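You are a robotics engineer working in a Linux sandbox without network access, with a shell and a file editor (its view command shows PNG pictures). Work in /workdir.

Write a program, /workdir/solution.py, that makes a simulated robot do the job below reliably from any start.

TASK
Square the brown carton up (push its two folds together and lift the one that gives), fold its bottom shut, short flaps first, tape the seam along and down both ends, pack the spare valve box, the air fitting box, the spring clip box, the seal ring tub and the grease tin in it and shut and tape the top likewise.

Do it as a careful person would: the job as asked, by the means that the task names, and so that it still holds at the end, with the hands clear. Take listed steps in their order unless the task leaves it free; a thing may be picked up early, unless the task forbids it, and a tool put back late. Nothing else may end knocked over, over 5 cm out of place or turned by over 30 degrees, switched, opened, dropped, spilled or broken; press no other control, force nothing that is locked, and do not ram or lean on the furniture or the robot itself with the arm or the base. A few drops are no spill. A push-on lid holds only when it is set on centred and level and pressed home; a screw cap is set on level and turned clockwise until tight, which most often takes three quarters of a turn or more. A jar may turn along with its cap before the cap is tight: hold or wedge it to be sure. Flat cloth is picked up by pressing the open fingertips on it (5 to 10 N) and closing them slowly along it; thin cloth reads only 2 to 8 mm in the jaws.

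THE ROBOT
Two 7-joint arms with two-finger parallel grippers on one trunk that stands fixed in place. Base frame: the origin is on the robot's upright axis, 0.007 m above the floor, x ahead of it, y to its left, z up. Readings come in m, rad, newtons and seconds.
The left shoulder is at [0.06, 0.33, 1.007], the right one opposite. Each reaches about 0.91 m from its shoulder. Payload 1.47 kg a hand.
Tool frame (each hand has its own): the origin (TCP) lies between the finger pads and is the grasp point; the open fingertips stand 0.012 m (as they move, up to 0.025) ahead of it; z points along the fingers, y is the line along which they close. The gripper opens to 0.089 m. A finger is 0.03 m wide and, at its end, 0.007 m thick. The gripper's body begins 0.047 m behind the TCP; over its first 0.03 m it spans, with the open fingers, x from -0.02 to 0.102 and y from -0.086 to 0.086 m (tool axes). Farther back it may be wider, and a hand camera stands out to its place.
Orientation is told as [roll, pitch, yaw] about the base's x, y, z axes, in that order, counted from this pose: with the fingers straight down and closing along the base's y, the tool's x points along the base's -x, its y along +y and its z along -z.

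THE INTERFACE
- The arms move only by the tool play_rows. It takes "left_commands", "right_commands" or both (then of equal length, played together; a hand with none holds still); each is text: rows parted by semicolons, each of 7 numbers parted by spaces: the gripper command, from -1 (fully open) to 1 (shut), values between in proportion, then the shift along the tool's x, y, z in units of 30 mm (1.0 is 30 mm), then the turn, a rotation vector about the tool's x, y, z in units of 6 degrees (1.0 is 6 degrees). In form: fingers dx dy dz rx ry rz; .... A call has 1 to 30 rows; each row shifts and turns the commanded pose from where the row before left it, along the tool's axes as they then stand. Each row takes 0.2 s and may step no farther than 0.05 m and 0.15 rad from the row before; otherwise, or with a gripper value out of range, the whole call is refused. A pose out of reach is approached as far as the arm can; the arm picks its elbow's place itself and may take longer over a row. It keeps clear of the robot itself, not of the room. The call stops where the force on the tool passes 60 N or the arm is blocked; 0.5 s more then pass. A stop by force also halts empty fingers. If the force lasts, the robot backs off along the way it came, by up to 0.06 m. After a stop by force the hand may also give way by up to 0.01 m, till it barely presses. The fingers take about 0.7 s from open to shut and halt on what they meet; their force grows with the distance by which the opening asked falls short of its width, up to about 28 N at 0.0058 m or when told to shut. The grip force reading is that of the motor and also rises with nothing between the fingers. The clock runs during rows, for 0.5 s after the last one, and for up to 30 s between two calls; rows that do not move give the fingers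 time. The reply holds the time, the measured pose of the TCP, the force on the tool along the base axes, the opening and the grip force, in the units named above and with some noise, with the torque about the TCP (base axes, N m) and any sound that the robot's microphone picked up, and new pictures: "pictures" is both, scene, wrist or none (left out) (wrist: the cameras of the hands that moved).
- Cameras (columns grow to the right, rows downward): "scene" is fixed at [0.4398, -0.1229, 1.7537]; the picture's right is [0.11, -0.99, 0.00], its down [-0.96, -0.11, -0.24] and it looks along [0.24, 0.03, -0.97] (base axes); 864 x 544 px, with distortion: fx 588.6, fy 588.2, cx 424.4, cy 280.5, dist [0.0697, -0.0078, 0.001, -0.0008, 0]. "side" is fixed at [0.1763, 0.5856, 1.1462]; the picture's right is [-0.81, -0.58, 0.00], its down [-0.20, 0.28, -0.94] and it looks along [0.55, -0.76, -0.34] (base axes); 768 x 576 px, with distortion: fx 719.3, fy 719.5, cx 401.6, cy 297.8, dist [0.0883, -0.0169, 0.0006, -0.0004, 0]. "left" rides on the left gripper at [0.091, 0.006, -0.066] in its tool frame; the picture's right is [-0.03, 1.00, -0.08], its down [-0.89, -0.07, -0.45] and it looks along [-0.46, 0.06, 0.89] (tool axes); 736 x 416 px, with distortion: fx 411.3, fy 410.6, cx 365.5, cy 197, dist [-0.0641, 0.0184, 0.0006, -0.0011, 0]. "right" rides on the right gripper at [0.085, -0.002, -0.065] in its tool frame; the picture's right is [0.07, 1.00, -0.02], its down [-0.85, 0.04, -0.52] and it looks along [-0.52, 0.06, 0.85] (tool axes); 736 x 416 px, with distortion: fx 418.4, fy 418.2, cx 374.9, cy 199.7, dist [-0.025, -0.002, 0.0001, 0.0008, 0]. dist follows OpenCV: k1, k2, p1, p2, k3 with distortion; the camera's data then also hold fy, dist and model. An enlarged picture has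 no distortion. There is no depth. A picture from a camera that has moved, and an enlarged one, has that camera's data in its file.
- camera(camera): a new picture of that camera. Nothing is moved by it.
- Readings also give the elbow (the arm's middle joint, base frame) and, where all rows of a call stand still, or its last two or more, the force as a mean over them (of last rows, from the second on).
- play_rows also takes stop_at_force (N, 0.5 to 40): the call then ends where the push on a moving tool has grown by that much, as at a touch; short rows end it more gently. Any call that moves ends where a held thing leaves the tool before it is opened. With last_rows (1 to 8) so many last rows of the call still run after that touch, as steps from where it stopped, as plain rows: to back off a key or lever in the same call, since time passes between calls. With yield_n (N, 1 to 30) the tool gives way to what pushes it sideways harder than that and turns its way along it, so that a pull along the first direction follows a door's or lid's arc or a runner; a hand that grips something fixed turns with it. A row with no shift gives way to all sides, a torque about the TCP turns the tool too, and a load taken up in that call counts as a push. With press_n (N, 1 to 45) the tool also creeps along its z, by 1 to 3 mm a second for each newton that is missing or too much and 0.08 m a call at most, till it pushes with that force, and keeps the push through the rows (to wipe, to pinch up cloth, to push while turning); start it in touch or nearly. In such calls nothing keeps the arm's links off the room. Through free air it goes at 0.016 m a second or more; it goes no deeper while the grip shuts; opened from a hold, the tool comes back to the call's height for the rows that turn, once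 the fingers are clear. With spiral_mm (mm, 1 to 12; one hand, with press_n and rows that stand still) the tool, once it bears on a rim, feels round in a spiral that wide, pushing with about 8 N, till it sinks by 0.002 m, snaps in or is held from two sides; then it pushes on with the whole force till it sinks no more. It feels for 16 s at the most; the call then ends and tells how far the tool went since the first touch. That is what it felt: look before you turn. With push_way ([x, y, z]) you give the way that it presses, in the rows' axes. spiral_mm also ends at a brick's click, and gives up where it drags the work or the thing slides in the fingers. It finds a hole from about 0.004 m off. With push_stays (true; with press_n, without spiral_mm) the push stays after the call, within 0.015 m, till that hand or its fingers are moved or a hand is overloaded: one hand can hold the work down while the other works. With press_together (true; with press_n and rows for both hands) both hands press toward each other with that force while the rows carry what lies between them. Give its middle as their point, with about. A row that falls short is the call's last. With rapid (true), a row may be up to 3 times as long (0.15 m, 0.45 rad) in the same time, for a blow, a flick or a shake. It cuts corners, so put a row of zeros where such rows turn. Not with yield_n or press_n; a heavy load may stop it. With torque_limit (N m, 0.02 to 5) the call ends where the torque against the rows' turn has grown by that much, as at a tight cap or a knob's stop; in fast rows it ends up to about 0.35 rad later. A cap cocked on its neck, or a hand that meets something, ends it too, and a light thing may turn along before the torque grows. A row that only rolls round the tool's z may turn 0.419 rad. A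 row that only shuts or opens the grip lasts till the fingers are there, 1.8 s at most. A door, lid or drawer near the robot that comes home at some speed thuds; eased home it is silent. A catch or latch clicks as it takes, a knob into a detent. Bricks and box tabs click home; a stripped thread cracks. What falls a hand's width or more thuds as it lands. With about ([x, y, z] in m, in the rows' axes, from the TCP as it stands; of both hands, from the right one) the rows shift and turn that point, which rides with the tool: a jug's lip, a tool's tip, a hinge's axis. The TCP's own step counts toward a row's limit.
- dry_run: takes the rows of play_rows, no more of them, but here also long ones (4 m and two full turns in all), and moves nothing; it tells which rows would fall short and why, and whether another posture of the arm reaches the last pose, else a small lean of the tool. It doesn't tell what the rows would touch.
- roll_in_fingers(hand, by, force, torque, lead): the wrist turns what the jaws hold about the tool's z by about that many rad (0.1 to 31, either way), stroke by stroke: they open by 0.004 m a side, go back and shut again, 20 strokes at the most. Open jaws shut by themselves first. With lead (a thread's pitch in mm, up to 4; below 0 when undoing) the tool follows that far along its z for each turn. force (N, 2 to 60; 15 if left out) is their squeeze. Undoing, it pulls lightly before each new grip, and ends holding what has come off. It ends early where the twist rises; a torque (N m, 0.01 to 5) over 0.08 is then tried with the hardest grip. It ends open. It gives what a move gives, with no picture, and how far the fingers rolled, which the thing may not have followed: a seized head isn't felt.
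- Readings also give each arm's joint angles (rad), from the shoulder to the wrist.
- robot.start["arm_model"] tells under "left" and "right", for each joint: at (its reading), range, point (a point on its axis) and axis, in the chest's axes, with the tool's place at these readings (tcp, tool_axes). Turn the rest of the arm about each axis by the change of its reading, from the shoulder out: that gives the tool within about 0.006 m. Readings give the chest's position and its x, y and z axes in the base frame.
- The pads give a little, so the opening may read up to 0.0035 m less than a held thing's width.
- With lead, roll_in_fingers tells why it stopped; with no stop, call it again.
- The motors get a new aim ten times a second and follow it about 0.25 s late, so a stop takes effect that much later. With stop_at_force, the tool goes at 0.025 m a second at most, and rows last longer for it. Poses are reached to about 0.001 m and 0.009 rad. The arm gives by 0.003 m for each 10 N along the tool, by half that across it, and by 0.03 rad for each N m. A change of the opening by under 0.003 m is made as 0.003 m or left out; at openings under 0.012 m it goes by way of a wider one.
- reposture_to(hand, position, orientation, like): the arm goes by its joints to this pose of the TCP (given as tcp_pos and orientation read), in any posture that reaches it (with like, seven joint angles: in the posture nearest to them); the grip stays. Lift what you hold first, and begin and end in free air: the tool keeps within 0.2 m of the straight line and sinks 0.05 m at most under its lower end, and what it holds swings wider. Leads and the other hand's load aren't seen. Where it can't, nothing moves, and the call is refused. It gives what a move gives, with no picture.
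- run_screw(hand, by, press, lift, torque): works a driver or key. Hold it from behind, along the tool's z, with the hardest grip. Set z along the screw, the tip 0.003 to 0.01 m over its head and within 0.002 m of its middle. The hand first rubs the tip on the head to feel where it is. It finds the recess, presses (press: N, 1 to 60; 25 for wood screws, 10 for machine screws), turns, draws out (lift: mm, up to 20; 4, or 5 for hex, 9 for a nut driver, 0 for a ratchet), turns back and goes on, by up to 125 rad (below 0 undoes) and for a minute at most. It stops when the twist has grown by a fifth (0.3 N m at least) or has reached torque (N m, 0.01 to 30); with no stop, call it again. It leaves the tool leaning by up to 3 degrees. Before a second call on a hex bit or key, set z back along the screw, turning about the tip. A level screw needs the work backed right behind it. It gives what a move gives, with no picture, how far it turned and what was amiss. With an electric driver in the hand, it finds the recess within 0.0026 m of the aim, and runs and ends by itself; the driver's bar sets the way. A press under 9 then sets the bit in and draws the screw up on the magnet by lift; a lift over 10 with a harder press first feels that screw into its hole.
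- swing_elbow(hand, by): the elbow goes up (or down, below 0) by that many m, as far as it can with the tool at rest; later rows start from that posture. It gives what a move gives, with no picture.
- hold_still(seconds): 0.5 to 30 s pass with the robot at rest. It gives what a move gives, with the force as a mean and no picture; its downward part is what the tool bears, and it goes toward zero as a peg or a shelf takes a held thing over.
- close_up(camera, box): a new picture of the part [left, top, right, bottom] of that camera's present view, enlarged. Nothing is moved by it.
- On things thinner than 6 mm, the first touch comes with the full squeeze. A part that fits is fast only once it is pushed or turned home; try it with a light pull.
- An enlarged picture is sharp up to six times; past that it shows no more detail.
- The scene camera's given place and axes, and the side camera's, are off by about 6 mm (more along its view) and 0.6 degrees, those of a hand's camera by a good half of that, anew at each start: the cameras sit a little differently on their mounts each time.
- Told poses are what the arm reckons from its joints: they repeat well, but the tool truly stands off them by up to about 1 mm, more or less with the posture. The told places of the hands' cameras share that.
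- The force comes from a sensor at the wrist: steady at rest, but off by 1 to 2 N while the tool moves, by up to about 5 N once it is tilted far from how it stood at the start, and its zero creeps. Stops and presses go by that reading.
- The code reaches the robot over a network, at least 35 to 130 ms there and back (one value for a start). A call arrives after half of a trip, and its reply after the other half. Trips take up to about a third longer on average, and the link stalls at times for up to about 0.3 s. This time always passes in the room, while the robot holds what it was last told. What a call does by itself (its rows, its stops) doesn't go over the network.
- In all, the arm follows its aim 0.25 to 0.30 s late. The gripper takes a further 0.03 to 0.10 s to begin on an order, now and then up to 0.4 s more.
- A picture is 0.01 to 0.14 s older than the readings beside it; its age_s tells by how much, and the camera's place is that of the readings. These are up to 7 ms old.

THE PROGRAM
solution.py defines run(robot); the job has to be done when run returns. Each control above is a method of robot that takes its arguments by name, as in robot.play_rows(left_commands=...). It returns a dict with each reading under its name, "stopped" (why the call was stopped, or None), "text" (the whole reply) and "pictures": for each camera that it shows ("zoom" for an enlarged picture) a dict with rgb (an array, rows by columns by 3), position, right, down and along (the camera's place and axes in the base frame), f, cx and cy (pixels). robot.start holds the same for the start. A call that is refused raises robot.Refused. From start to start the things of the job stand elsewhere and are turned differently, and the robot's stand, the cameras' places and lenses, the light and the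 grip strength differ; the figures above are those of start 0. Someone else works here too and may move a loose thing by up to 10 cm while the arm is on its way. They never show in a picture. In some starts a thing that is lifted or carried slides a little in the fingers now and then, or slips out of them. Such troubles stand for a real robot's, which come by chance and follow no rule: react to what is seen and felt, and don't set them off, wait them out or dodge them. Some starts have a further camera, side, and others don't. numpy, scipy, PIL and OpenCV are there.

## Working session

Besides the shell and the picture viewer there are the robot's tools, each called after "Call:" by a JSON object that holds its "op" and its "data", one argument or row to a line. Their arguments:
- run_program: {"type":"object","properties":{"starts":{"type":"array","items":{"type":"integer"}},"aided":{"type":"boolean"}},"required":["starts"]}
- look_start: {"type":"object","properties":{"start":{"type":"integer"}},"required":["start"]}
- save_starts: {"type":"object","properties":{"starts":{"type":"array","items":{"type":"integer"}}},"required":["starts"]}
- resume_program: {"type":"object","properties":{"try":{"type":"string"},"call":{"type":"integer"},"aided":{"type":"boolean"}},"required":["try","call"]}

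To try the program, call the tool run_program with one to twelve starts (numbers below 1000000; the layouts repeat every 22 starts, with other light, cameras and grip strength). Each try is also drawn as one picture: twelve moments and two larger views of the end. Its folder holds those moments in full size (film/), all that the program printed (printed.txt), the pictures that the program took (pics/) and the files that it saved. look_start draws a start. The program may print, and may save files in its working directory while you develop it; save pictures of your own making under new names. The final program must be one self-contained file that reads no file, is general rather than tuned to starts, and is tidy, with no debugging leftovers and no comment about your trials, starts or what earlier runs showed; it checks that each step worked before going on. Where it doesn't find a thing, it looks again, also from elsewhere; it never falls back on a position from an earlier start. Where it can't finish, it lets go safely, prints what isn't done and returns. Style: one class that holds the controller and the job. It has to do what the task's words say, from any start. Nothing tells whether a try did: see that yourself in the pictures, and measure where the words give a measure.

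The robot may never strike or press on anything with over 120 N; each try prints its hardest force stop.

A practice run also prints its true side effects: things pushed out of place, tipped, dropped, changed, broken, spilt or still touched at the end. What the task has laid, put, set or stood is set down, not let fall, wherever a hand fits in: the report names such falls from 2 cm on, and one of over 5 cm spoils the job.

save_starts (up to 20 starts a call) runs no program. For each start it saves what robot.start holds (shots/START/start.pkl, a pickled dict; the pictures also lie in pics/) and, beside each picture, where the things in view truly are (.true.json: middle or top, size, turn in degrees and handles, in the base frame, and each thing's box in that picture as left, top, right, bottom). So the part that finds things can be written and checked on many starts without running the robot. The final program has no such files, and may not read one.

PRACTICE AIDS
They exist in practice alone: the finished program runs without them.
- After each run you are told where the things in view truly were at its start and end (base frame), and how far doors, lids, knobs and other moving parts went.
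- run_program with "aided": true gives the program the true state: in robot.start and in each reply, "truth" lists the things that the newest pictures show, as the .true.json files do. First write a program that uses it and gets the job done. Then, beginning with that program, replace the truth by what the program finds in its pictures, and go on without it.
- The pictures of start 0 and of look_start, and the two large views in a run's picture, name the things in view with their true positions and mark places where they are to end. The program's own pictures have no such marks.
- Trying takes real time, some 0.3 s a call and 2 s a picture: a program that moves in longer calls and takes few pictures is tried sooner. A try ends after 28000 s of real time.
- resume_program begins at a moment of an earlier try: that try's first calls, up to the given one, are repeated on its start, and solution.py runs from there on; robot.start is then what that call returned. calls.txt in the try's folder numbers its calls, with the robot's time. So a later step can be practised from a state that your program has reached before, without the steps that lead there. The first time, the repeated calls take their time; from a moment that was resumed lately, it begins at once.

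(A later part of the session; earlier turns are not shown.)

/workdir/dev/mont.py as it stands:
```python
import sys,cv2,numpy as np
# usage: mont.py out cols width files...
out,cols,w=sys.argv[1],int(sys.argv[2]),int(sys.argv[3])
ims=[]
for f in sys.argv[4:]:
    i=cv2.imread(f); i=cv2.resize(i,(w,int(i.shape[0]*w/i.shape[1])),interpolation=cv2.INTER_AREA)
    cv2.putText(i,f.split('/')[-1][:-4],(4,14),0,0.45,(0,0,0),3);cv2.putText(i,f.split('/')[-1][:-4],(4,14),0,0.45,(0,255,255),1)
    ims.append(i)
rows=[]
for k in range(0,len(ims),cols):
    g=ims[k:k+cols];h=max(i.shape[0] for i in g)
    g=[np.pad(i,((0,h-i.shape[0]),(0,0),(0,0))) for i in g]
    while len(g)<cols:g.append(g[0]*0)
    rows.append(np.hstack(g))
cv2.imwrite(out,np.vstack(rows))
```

View /workdir/v/a.png

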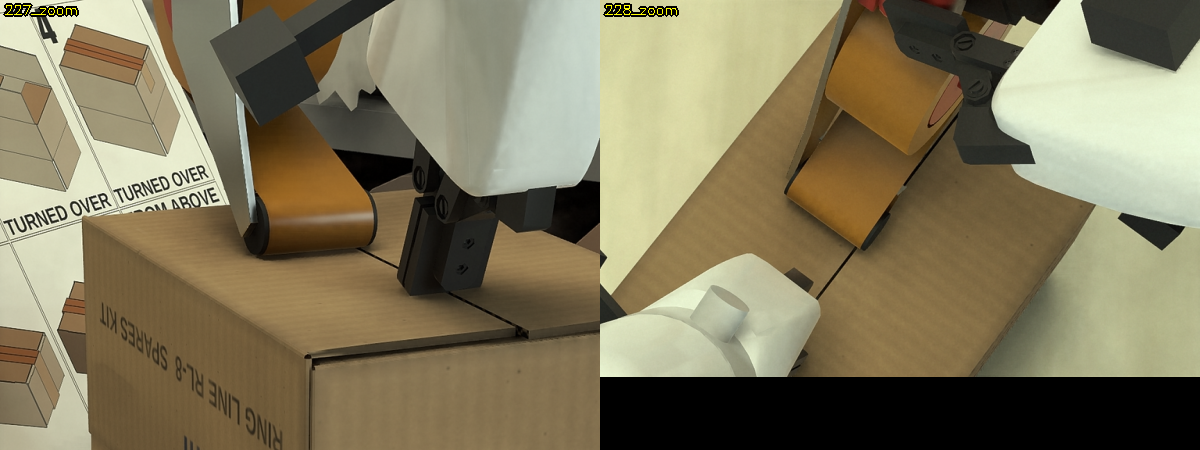

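```bash
cd /workdir && ls && ls runs | tail -8 && cat dev/base.py && cat dev/lib.py
```

```text
dev
pics
runs
shots
solution.py
start0
v
018_start0
019_start0
020_start0
021_start0
022_start0
023_start0
024_start0
025_start0
import numpy as np, cv2
from scipy.spatial.transform import Rotation as Rot
DOWN=np.diag([-1.,1.,-1.])
X,Y,Z=np.eye(3)
np.set_printoptions(precision=4,suppress=True,linewidth=200)
def unit(v):
    v=np.asarray(v,float); return v/np.linalg.norm(v)
def rot(axis,deg):
    return Rot.from_rotvec(unit(axis)*np.radians(deg)).as_matrix()
def frame(z,x=None,y=None):
    z=unit(z)
    if x is not None:
        x=unit(np.asarray(x,float)-z*np.dot(x,z)); y=np.cross(z,x)
    else:
        y=unit(np.asarray(y,float)-z*np.dot(y,z)); x=np.cross(y,z)
    return np.column_stack([x,y,z])
def ray(pic,uv):
    uv=np.asarray(uv,float)
    K=np.array([[pic['f'],0,pic['cx']],[0,pic.get('fy',pic['f']),pic['cy']],[0,0,1]])
    n=cv2.undistortPoints(uv.reshape(-1,1,2),K,np.asarray(pic.get('dist',np.zeros(5)),float)).reshape(-1,2)
    d=n[:,:1]*np.asarray(pic['right'])+n[:,1:]*np.asarray(pic['down'])+np.asarray(pic['along'])
    return d.reshape(uv.shape[:-1]+(3,))
def on_plane(pic,uv,z):
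    d=ray(pic,uv); c=np.asarray(pic['position'])
    return c+d*((z-c[2])/d[...,2:])
def project(pic,P):
    P=np.asarray(P,float)
    q=(P-np.asarray(pic['position']))@np.array([pic['right'],pic['down'],pic['along']]).T
    x,y=q[...,0]/q[...,2],q[...,1]/q[...,2]
    k1,k2,p1,p2,k3=pic.get('dist',np.zeros(5))
    r2=x*x+y*y; s=1+r2*(k1+r2*(k2+r2*k3))
    xd=x*s+2*p1*x*y+p2*(r2+2*x*x); yd=y*s+p1*(r2+2*y*y)+2*p2*x*y
    return np.stack([pic['f']*xd+pic['cx'],pic.get('fy',pic['f'])*yd+pic['cy']],-1)
class Base:
    def __init__(s,robot):
        s.robot=robot; s.r=robot.start
        s.grip={h:(1. if s.r[h+'_finger_force']>5 else float(np.clip(1-2*s.r[h+'_opening']/0.0888,-1,1))) for h in ('left','right')}
        s.aim={h:s.pose(h) for h in ('left','right')}
        s.n=0
    def pose(s,h):
        return np.array(s.r[h+'_tcp_pos']),Rot.from_euler('xyz',s.r[h+'_orientation']).as_matrix()@DOWN
    def call(s,name,**k):
        r=getattr(s.robot,name)(**k); s.n+=1
        if 'left_tcp_pos' in r: s.r=r
        return r
    def pic(s,c):
        return s.call('camera',camera=c)['pictures'][c]
    def zoom(s,c,P,rad):
        p=s.cams[c] if c in ('scene','side') else s.pic(c)
        uv=project(p,P); r=rad*p['f']/np.dot(np.asarray(P)-p['position'],p['along'])
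        H,W=p['rgb'].shape[:2]
        return s.call('close_up',camera=c,box=[int(max(0,uv[0]-r*W/H)),int(max(0,uv[1]-r)),int(min(W,uv[0]+r*W/H)),int(min(H,uv[1]+r))])['pictures']['zoom']
    def say(s,tag='',hands=('left','right')):
        for h in hands:
            print(f"[{s.n}] {s.r['clock']:.1f} {tag} {h[0]} p",np.array(s.r[h+'_tcp_pos']),'err',np.round((s.pose(h)[0]-s.aim[h][0])*1e3,1),'%.1f'%np.degrees(Rot.from_matrix(s.pose(h)[1].T@s.aim[h][1]).magnitude()),'F',np.array(s.r[h+'_wrist_force']),'M',np.array(s.r[h+'_moment']),'o',s.r[h+'_opening'],(s.r['stopped'] or '')[:60],np.round(s.r[h+'_joint angles'],1).tolist())
    def f(s,tag,h='right',m=False):
        j=lambda v,k=1:'['+' '.join('%.*f'%(k,x) for x in v)+']'
        print(f"[{s.n}] {tag}",*[x[0]+' F'+j(s.r[x+'_wrist_force'])+(' M'+j(s.r[x+'_moment'],2) if m else '')+' e'+j((s.pose(x)[0]-s.aim[x][0])*1e3) for x in h.split()],s.notes()[:150])
    def notes(s):
        return ' | '.join(l for l in s.r['text'].split('\n') if not l.startswith(('left_','right_','chest','clock')) and 'joints allow' not in l and 'as was asked' not in l)
    def truth(s,key='carton'):
        return {t['name'].replace('brown carton ',''):t for t in s.r.get('truth',[]) if key in t['name']}
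    def state(s,tag=''):
        t=s.truth()
        print('   T',tag,{k.replace(' flap','').replace(' bottom','B').replace(' top','T'):(v['now'] if 'now' in v else (v.get('centre',v.get('top')),v.get('yaw'),v.get('tilt'))) for k,v in t.items() if k not in ('inside','back wall','right wall') and abs(v.get('now',9))>1})
    def move(s,left=None,right=None,v=0.15,w=35,gl=None,gr=None,**kw):
        """left/right: a pose or a list of poses (equal length if both)."""
        way={h:([q] if isinstance(q,tuple) else q) for h,q in (('left',left),('right',right)) if q is not None}
        for h,g in (('left',gl),('right',gr)):
            if g is not None: s.grip[h]=float(np.clip(1-2*g/0.0888,-1,1))
        cur={h:s.aim[h] for h in way}; steps={h:[] for h in way}
        for i in range(max(map(len,way.values()))):
            tg={h:way[h][min(i,len(way[h])-1)] for h in way}
            tg={h:(np.asarray(tg[h][0],float),cur[h][1] if tg[h][1] is None else tg[h][1]) for h in way}
            rv={h:Rot.from_matrix(cur[h][1].T@tg[h][1]).as_rotvec() for h in way}
            n=max(1,*[int(np.ceil(max(np.linalg.norm(tg[h][0]-cur[h][0])/(v*.2),np.linalg.norm(rv[h])/np.radians(w*.2))-1e-6)) for h in way])
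            for h in way:
                for k in range(1,n+1):
                    steps[h].append((cur[h][0]+(tg[h][0]-cur[h][0])*k/n,cur[h][1]@Rot.from_rotvec(rv[h]*k/n).as_matrix()))
            cur=tg
        N=len(next(iter(steps.values())))
        for a in range(0,N,30):
            cmd={}
            for h in way:
                p,R=s.aim[h]; rows=[]
                for q,Q in steps[h][a:a+30]:
                    rows.append(' '.join('%.5f'%x for x in [s.grip[h],*(R.T@(q-p)/.03),*(Rot.from_matrix(R.T@Q).as_rotvec()/np.radians(6))]))
                    p,R=q,Q
                s.aim[h]=(p,R); cmd[h+'_commands']=';'.join(rows)
            r=s.call('play_rows',**cmd,**kw)
            if 'out of reach' in r['text']:
                raise RuntimeError([l for l in r['text'].split('\n') if 'out of reach' in l or 'joint angles' in l])
            if r['stopped']:
                for h in way: s.aim[h]=s.pose(h)
                return r['stopped']
    def fingers(s,gl=None,gr=None):
        s.move(left=None if gl is None else s.aim['left'],right=None if gr is None else s.aim['right'],gl=gl,gr=gr)
    def repose(s,h,p,R,like=None):
        k={} if like is None else dict(like=[float(x) for x in like])
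        r=s.call('reposture_to',hand=h,position=[float(x) for x in p],orientation=[float(x) for x in Rot.from_matrix(R@DOWN).as_euler('xyz')],**k)
        s.aim[h]=s.pose(h); return r
class Arm:
    def __init__(s,start,hand):
        m=start['arm_model'][hand]; C=np.array(start['chest axes']).T; c=np.array(start['chest position'])
        s.at=np.array(m['at']); s.lo,s.hi=np.array(m['range']).T
        s.pt=np.array(m['point'])@C.T+c; s.ax=np.array([unit(a) for a in np.array(m['axis'])@C.T])
        s.tcp=C@m['tcp']+c; s.R=Rot.from_matrix(C@np.array(m['tool_axes']).T).as_matrix()
        s.K=np.array([np.cross(np.eye(3),a) for a in s.ax]); s.KK=s.K@s.K
    def fk(s,q):
        d=np.asarray(q)-s.at
        Rs=np.eye(3)+np.sin(d)[:,None,None]*s.K+(1-np.cos(d))[:,None,None]*s.KK
        R=np.eye(3);t=np.zeros(3);pts=np.empty((7,3));axs=np.empty((7,3))
        for i in range(7):
            pts[i]=R@s.pt[i]+t; axs[i]=R@s.ax[i]
            R=R@Rs[i]; t=pts[i]-R@s.pt[i]
        return R@s.tcp+t,R@s.R,pts,axs
    def ik(s,p,R,q,it=60,pull=0.):
        q=np.array(q,float)
        for k in range(it):
            P,Q,pts,axs=s.fk(q)
            e=np.r_[p-P,.3*cv2.Rodrigues(R@Q.T)[0].ravel()]
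            err=np.linalg.norm(e)
            if err<2e-4 and (k>it//2 or not pull): break
            J=np.vstack([np.cross(axs,P-pts).T,.3*axs.T])
            Ji=J.T@np.linalg.inv(J@J.T+(1e-5+.02*err)*np.eye(6))
            dq=Ji@e
            if pull and k<it//2:
                u=(q-(s.lo+s.hi)/2)/((s.hi-s.lo)/2)
                dq-=pull*(np.eye(7)-Ji@J)@(u**7)
            q=np.clip(q+dq*min(1,.4/max(np.abs(dq).max(),1e-9)),s.lo+.02,s.hi-.02)
        return q,err
    def sols(s,p,R,n=30):
        rng=np.random.default_rng(0); out=[]
        for _ in range(n):
            q,e=s.ik(p,R,rng.uniform(s.lo,s.hi)*.8)
            if e<1e-3: out.append(q)
        return out
    def margin(s,q): return np.minimum(q-s.lo,s.hi-q).min()
import sys
def logto():
    sys.stdout=open('log.txt','w',buffering=1)
def gunframe(d,al,n=Z):
    c,s_=np.cos(np.radians(al)),np.sin(np.radians(al))
    x=-(d*c+n*s_); y=-d*s_+n*c
    return np.column_stack([x,y,np.cross(x,y)])
def run(robot):
    logto()
    s=Base(robot); s.cams=robot.start.get('pictures') or {}
    for c in ('scene','side'):
        if c not in s.cams: s.cams[c]=s.pic(c)
    try: main(s)
    except Exception:
        import traceback; print(traceback.format_exc(limit=2)[-700:])
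def outward(yaw,tilt): return rot(Z,yaw)@rot(Y,-tilt)@rot(Z,180)@DOWN
TIP=.024
def tipat(p,R,k=0.): return (np.asarray(p)-R[:,2]*(TIP+k),R)
def side_tools(u,beta=25,gam=15):
    a=np.cross(Z,u); d=rot(u,-gam)@a; x=np.cross(u,d)
    b=np.radians(beta)
    return frame(u*np.cos(b)+d*np.sin(b),x=x),frame(-u*np.cos(b)+d*np.sin(b),x=x)
def squeeze(c,u,half,Q=np.eye(3),**k):
    RL,RR=side_tools(u,**k)
    return tipat(c-Q@u*half,Q@RL),tipat(c+Q@u*half,Q@RR)
def two(s,ways,**k):
    return s.move(left=[w[0] for w in ways],right=[w[1] for w in ways],**k)
def turn_over(s,c,u,half,c1,yaw=0,lift=.19,zt=.753):
    c=np.array(c); c1=np.array(c1); half+=.003
    two(s,[squeeze(c+Z*.1,u,half+.04),squeeze(c,u,half+.03)],gl=0,gr=0)
    two(s,[squeeze(c,u,half-.007)],v=.05); s.f('squeezed','left right')
    h=half-.007; up=lambda p:np.array([p[0],p[1],zt+lift])
    Q=lambda k:rot(Z,yaw*k)@rot(u,-90*k)
    two(s,[squeeze(up(c),u,h)]+[squeeze(up(c+(c1-c)*k),u,h,Q(k)) for k in (.25,.5,.75,1)]+[squeeze(c1+Z*.01,u,h,Q(1))]); s.f('turned','left right')
    two(s,[squeeze(c1-Z*.001,u,h,Q(1))],v=.03); s.f('down','left right')
    two(s,[squeeze(c1,u,half+.03,Q(1))],v=.06)
    two(s,[squeeze(c1,u,half+.04,Q(1))])
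def touch(p,n,R,tip=.022,rho=.005):
    m=-R.T@n
    return (np.asarray(p)-R@(np.array([np.clip(m[0]*4,-1,1)*(.015-rho),0,tip-rho])+rho*m),R)
def flap(hinge,out,ph,r,t,off=0):
    f=np.radians(ph); n=out*np.cos(f)+Z*np.sin(f); e=Z*np.cos(f)-out*np.sin(f)
    R=rot(np.cross(Z,out),t)@frame(-Z,x=out)
    return touch(hinge+e*r+n*(.0036+off),n,R)
def hd(a): return rot(Z,a)@X
def leaning(a,t,roll=0):
    return rot(np.cross(Z,hd(a)),t)@frame(-Z,x=hd(a+roll))
def poke(p,n,R,rho=.005):
    m=-R.T@n
    return (np.asarray(p)-R@(np.array([np.clip(m[0]*4,-1,1)*(.015-rho),np.clip(m[1]*4,-1,1)*(.007-rho),TIP-rho])+rho*m),R)
def onflap(hinge,out,ph,r,off=0):
    f=np.radians(ph); n=out*np.cos(f)+Z*np.sin(f); e=Z*np.cos(f)-out*np.sin(f)
    return hinge+e*r+n*(.0036+off),n
def edge(hinge,out,ph,R,k=1.,off=0):
    f=np.radians(ph); n=out*np.cos(f)+Z*np.sin(f); e=Z*np.cos(f)-out*np.sin(f)
    return tipat(hinge+e*(.0855-k*np.interp(ph,[0,30,60,90],[.009,.005,.002,0]))+n*(.0018+off),R)
GP=np.array([-.183,.033,0.0]); RG=rot(Y,-10)@rot(Z,180)@DOWN
def gun(c,Gn,sag=0): return (np.array(c)+Gn@GP,Gn@rot(Y,-sag)@RG)
AM={'arm_model': {'left': {'at': [1.44077, -0.52849, -0.80495, 1.96088, -0.37176, 1.56591, -2.4302], 'range': [[-3.05433, 3.05433], [-2.02458, 2.05949], [-3.05433, 3.05433], [-0.05236, 3.15905], [-3.05433, 3.05433], [-1.65806, 3.10669], [-3.05433, 3.05433]], 'point': [[0.06, 0.33, 0.0], [0.06, 0.33, 0.0], [0.0409, 0.4765, 0.253], [0.0825, 0.4502, 0.2714], [0.3606, 0.2478, 0.3418], [0.3606, 0.2478, 0.3418], [0.4182, 0.1982, 0.2448]], 'axis': [[0.0, 0.0, -1.0], [0.9916, 0.1296, 0.0], [0.0653, -0.4999, -0.8636], [0.6066, 0.7071, -0.3634], [-0.7577, 0.6526, 0.0052], [0.6526, 0.7577, -0.0001], [0.0003, 0.0, 1.0]], 'slides': [False, False, False, False, False, False, False], 'tcp': [0.4181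, 0.1982, 0.095], 'tool_axes': [[-1.0, -0.0003, 0.0003], [-0.0003, 1.0, 0.0], [-0.0003, 0.0, -1.0]]}, 'right': {'at': [1.12312, -0.54489, -0.65764, 2.2225, -0.32847, 1.37794, -2.53684], 'range': [[-3.05433, 3.05433], [-2.02458, 2.05949], [-3.05433, 3.05433], [-0.05236, 3.15905], [-3.05433, 3.05433], [-1.65806, 3.10669], [-3.05433, 3.05433]], 'point': [[0.06, -0.33, 0.0], [0.06, -0.33, 0.0], [-0.0057, -0.4669, 0.2506], [0.0386, -0.4488, 0.2721], [0.3408, -0.2702, 0.2782], [0.3408, -0.2702, 0.2782], [0.4033, -0.227, 0.1811]], 'axis': [[0.0, 0.0, 1.0], [-0.9015, 0.4329, 0.0], [-0.2244, -0.4673, 0.8552], [-0.4872, 0.8138, 0.3168], [0.8071, 0.5581, -0.1924], [-0.5687, 0.8225, 0.0003], [-0.0008, -0.0002, -1.0]], 'slides': [False, False, False, False, False, False, False], 'tcp': [0.4032, -0.227, 0.0313], 'tool_axes': [[-1.0, -0.0003, 0.0008], [-0.0003, 1.0, -0.0002], [-0.0008, -0.0002, -1.0]]}}, 'chest axes': [[1.0, 0.0003, 0.0], [-0.0003, 1.0, 0.0], [0.0, 0.0, 1.0]], 'chest position': [-0.0002, 0.0, 1.0069]}
ARM={h:Arm(AM,h) for h in ('left','right')}
def swing(s,h,p,R,like,**k):
    A=ARM[h]; q0=np.array(s.r[h+'_joint angles']); q1,e=A.ik(np.array(p),R,like,200); assert e<1e-3
    n=int(np.abs(q1-q0).max()/.1)+1
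    s.move(**{h:[A.fk(q0+(q1-q0)*i/n)[:2] for i in range(1,n)]+[(p,R)]},v=.24,w=42,**k)
    q=np.array(s.r[h+'_joint angles'])
    if np.abs(q-q1).max()>.15: print('drift',q.round(2),q1.round(2)); s.repose(h,p,R,q1)
def taper(s,c,d,sag):
    B=np.array([d,np.cross(d,Z),Z])
    def go(a,z,al,v=.04,t=0):
        s.move(right=gun(c+d*a+Z*z+B[1]*t,gunframe(d,al),sag),v=v)
        p,R=s.pose('right'); G=R@(rot(Y,-sag)@RG).T; r=B@(p-G@GP-c)
        j=lambda v,k=1:' '.join('%.*f'%(k,x) for x in v)
        print(s.n,'%g %g %g'%(a*1e3,z*1e3,al),'| at',j(r*1e3,0),'| F',j(B@s.r['right_wrist_force']),'| M',j(B@s.r['right_moment'],2),'| o',j([s.r['right_opening']*1e3]),s.notes()[:100])
    return go
```

```bash
cd /workdir; cat dev/e8.py; cat dev/e9.py; cat dev/mk.sh dev/last.sh; ls dev
```

```text
def main(s):
    c=np.array([.6235,-.1045,.942]); d=hd(150)
    swing(s,'right',*gun(c-d*.1+Z*.03+hd(-120)*.15,gunframe(d,85)),like=[0,.4,-.2,1.6,1.7,1.2,1.2]); s.say('',['right'])
    s.pic('right'); print(s.truth('gun'))
    s.move(right=[gun(c-d*.17-Z*.04+hd(-120)*.12,gunframe(d,85)),gun(c-d*.15-Z*.05,gunframe(d,96))]); s.say('',['right'])
    s.pic('side'); s.zoom('scene',c,.17); print(s.truth('gun'))
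def main(s):
    c=np.array([.6235,-.1045,.942]); d=hd(150); o=hd(60)
    p,R=s.aim['left']; s.move(left=(p-Z*.018,R))
    go=taper(s,c,d,18)
    go(-.15,-.05,96)
    for a in (-.136,-.128): go(a,-.05,96)
    for z in (-.03,-.005): go(-.128,z,96)
    for a,z in ((-.13,.006),(-.127,.011),(-.12,.012),(-.11,.011),(-.1,.009),(-.09,.007),(-.08,.005),(-.07,.005),(-.05,.005),(-.03,.005)): go(a,z,96)
    s.zoom('side',c-d*.07,.1); s.zoom('scene',c-d*.07,.1)
#!/bin/bash
cd /workdir; cat dev/base.py "$@" > solution.py
#!/bin/bash
# usage: last.sh cols width N  (montage of last N pictures)
cd /workdir; d=$(ls -d runs/* | sort -V | tail -1); echo $(date +%d-%H:%M) $d $(tail -1 $d/calls.txt); cat $d/log.txt; rm -f v/a.png; python3 dev/mont.py 2>/dev/null v/a.png ${1:-3} ${2:-500} $(ls $d/pics/*.png | sort -V | tail -${3:-3})
base.py
e1.py
e2.py
e3.py
e4.py
e5.py
e6.py
e7.py
e8.py
e9.py
k1.py
k2.py
k3.py
k4.py
last.sh
lib.py
mk.sh
mock.py
mont.py
pk.py
post.py
sq.py
summ.py
top.py
util.py
```

```bash
cd /workdir && cat runs/024_start0/log.txt; ls runs/024_start0 runs/024_start0/pics runs/023_start0/pics runs/022_start0/pics; cat dev/e6.py dev/e7.py; cat runs/022_start0/log.txt runs/023_start0/log.txt; cat runs/025_start0/log.txt
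```

```text
4 -0.15 -0.05 96 F [-1.1  0.9 -6.8] M [-0.31  0.17  0.12] L [ 5.5  0.4 30.1] 
{'red tape gun': {'name': 'red tape gun', 'centre': [0.818, -0.196, 1.022], 'size': [0.307, 0.125, 0.058], 'yaw': 146.0, 'tilt': 91, 'foot_top_z': [0.862, 1.181], 'handles': [[0.812, -0.193, 1.116]]}}
5 -0.14 -0.05 96 F [-2.5  0.3 -7.2] M [-0.37 -0.02  0.11] L [ 7.5  0.8 31.4] 
6 -0.136 -0.05 96 F [-4.1  0.4 -6.9] M [-0.36 -0.32  0.05] L [ 6.3  0.7 30.6] 
7 -0.132 -0.05 96 F [-5.9  0.3 -6.5] M [-0.3  -0.61  0.  ] L [ 6.7  0.5 30.9] 
8 -0.128 -0.05 96 F [-7.1  0.4 -7.2] M [-0.37 -0.92 -0.09] L [ 6.4  0.6 30.7] 
9 -0.128 -0.045 96 F [-6.6  0.1 -7.3] M [-0.28 -0.87 -0.06] L [ 6.6  0.7 30.9] 
10 -0.128 -0.035 96 F [-6.7 -0.  -7. ] M [-0.28 -0.82 -0.04] L [ 6.6  0.6 30.8] 
11 -0.128 -0.02 96 F [-6.6  0.2 -8. ] M [-0.3  -0.88 -0.07] L [ 6.7  0.6 30.8] 
12 -0.128 -0.005 96 F [-6.4  0.3 -7.8] M [-0.25 -0.86 -0.07] L [ 6.3  0.7 30.6] 
14 -0.128 0.003 94 F [-6.3  0.3 -6.7] M [-0.3  -0.78 -0.06] L [ 6.3  0.7 30.5] 
15 -0.124 0.007 94 F [-6.1  0.5 -4.1] M [-0.44 -0.64  0.06] L [ 5.9  0.6 30.4] 
16 -0.115 0.006 94 F [-9.8  1.3 -2.2] M [-0.56 -1.25  0.02] L [ 6.2  0.5 30.6] 
17 -0.1 0.005 94 F [-10.8   1.5   0.2] M [-0.77 -1.45 -0.22] L [ 6.   0.1 30.4] 
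18 -0.07 0.005 94 F [-11.2   1.5   2. ] M [-0.91 -1.75 -0.19] L [ 5.8  0.  30.5] 
19 -0.04 0.005 94 F [-11.1   1.3   1.7] M [-0.68 -2.02 -0.06] L [ 5.7 -0.1 30.3] heard: rip
   T  {'brown carton': ([0.579, -0.18, 0.889], -30.0, 90), 'leftB': 103.0, 'frontB': 90.6, 'backB': 90.6, 'left wall': 87.7, 'rightB': 102.4, 'frontT': 2.1}
runs/022_start0/pics:
186_zoom.json
186_zoom.png
187_scene.json
187_scene.png
188_side.json
188_side.png
190_right.json
190_right.png
193_right.json
193_right.png

runs/023_start0/pics:
197_scene.json
197_scene.png
198_side.json
198_side.png
201_right.json
201_right.png
203_side.json
203_side.png
204_zoom.json
204_zoom.png

runs/024_start0:
calls.txt
film
film.png
log.txt
pics
printed.txt
solution.py

runs/024_start0/pics:
206_zoom.json
206_zoom.png
207_scene.json
207_scene.png
208_side.json
208_side.png
219_scene.json
219_scene.png
226_zoom.json
226_zoom.png
227_zoom.json
227_zoom.png
def main(s):
    zt=.753; H=np.array([.621,-.1,zt+.186])
    fl=lambda ph,r=.055,off=0:[flap(H+o*.12,o,ph,r,np.interp(ph,[0,90,135,170],[25,15,0,-5]),off) for o in (Y,-Y)]
    two(s,[fl(ph) for ph in (70,90,110,130)],v=.08); s.state()
    for k in range(5):
        s.call('hold_still',seconds=30); s.f('held','left')
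        s.move(right=[fl(ph,off=.005)[1] for ph in range(130,50,-15)]); s.state()
        s.move(right=[fl(ph)[1] for ph in (70,90,110,130)])
    two(s,[fl(ph,off=.005) for ph in range(130,50,-15)],v=.08); s.state()
    s.call('hold_still',seconds=10); s.state()
def main(s):
    p,R=s.aim['left']; s.move(left=[(p+[0,.05,.1],R),([.55,.15,1.05],R)])
    cam=np.array(s.cams['side']['position']); P=np.array([.55,.15,1.03])
    a=np.degrees(np.arctan2(*(cam-P)[1::-1]))
    for yaw,o in ((a-90,0),(a-90,.0888),(a-180,.0888),(a-180,.055),(a-180,0)):
        s.move(left=(P,frame(-Z,x=hd(yaw))),gl=o); s.fingers(gl=o)
        pic=s.zoom('side',P+Z*.07,.11); p,R=s.pose('left')
        ex=R[:,0] if yaw==a-90 else R[:,1]
        xs=np.arange(-.1,.135 if yaw==a-90 else .1,.0005); zs=np.arange(-.17,.04,.0005)
        uv=project(pic,p+xs[None,:,None]*ex+zs[:,None,None]*R[:,2]).astype(np.float32)
        im=cv2.remap(pic['rgb'],uv[...,0],uv[...,1],cv2.INTER_CUBIC); im=(255*(im/255.)**.6).astype(np.uint8)
        im[::20,::20]=(0,255,255); im[1::20,::20]=(0,255,255); im[340,::2]=(255,0,0); im[::2,200]=(255,0,0); im[40::100,::4]=(255,0,0); im[::4,::100]=(255,0,0)
        cv2.imwrite('g%02d.png'%s.n,im[:,:,::-1])
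[8] 290.2  r p [ 0.6979 -0.5527  1.0309] err [-1.1 -1.1 -1.1] 0.7 F [ 0.9  0.2 -5.5] M [-0.01  0.42 -0.02] o 0.022  [-0.3, 0.6, -0.1, 1.0, 0.1, 1.3, 0.0]
Traceback (most recent call last):
  File "solution.py", line 151, in run
    try: main(s)
         ~~~~^^^
  File "solution.py", line 203, in main
    s.repose('right',*gun(c-d*.1+Z*.03+hd(-120)*.15,gunframe(d,85)),like=[0,.4,-.2,1.6,1.7,1.2,1.2]); s.say('',['right'])
    ~~~~~~~~^^^^^^^^^^^^^^^^^^^^^^^^^^^^^^^^^^^^^^^^^^^^^^^^^^^^^^^^^^^^^^^^^^^^^^^^^^^^^^^^^^^^^^^^
Refused: it found no way there; nothing moved

drift [-0.38  0.11  0.07  1.87  1.49  1.29  1.11] [-0.06  0.11 -0.27  1.88  1.52  1.32  1.1 ]
[4] 297.4  r p [ 0.6504 -0.2927  1.1568] err [0. 0. 0.] 0.0 F [ 1.6 -0.1 -7.5] M [ 0.42 -0.05  0.17] o 0.022  [-0.1, 0.1, -0.2, 1.9, 1.5, 1.3, 1.1]
{'red tape gun': {'name': 'red tape gun', 'centre': [0.684, -0.274, 1.119], 'size': [0.307, 0.125, 0.058], 'yaw': 47.0, 'tilt': 108, 'foot_top_z': [0.96, 1.279], 'handles': [[0.649, -0.288, 1.206]]}}
[6] 299.9  r p [ 0.7987 -0.2066  1.0709] err [ 0.3 -1.1  0.4] 0.4 F [ 1.7 -0.3 -7.6] M [ 0.42 -0.1   0.19] o 0.022  [0.0, 0.7, -0.2, 1.3, 1.7, 1.2, 1.3]
{'red tape gun': {'name': 'red tape gun', 'centre': [0.826, -0.185, 1.03], 'size': [0.307, 0.125, 0.058], 'yaw': 78.0, 'tilt': 108, 'foot_top_z': [0.87, 1.191], 'handles': [[0.805, -0.207, 1.12]]}}
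4 -150 -50 96 | at -150 -1 -51 | F -1.3 0.7 -7.5 | M -0.38 0.18 0.15 | o 22.0 
5 -136 -50 96 | at -140 -1 -50 | F -4.1 0.4 -7.0 | M -0.38 -0.30 0.05 | o 22.0 
6 -128 -50 96 | at -138 -3 -49 | F -6.9 0.7 -6.9 | M -0.35 -0.83 -0.06 | o 22.0 
7 -128 -30 96 | at -138 -3 -30 | F -7.4 0.4 -6.9 | M -0.31 -0.87 -0.02 | o 22.4 
8 -128 -5 96 | at -138 -3 -6 | F -6.8 0.4 -7.4 | M -0.22 -0.84 -0.01 | o 22.4 
9 -130 6 96 | at -135 -1 9 | F -4.3 0.0 -4.5 | M -0.41 -0.27 0.03 | o 22.0 
10 -127 11 96 | at -131 -1 14 | F -4.1 0.4 -5.1 | M -0.38 -0.23 0.11 | o 22.0 
11 -120 12 96 | at -117 1 17 | F -1.1 1.5 -1.0 | M -0.46 0.45 0.08 | o 22.0 
12 -110 11 96 | at -108 0 17 | F -1.8 0.6 -0.1 | M -0.39 0.37 0.09 | o 22.0 
13 -100 9 96 | at -98 -0 17 | F -2.5 1.0 2.1 | M -0.36 0.46 0.15 | o 22.0 
14 -90 7 96 | at -88 0 17 | F -2.7 0.6 4.2 | M -0.44 0.53 0.13 | o 22.0 
15 -80 5 96 | at -79 1 16 | F -2.9 0.5 6.2 | M -0.41 0.61 0.15 | o 22.0 
16 -70 5 96 | at -68 1 16 | F -2.8 0.6 6.5 | M -0.44 0.61 0.12 | o 22.0 
17 -50 5 96 | at -49 1 16 | F -2.9 0.3 5.4 | M -0.38 0.60 0.17 | o 22.0 
18 -30 5 96 | at -29 -0 16 | F -3.2 0.9 5.9 | M -0.43 0.59 0.14 | o 22.0 
```

```bash
cd /workdir && python3 dev/mont.py v/a.png 2 760 runs/024_start0/pics/226_zoom.png runs/024_start0/pics/227_zoom.png runs/023_start0/pics/201_right.png runs/023_start0/pics/203_side.png
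```

```text
(no output)
```

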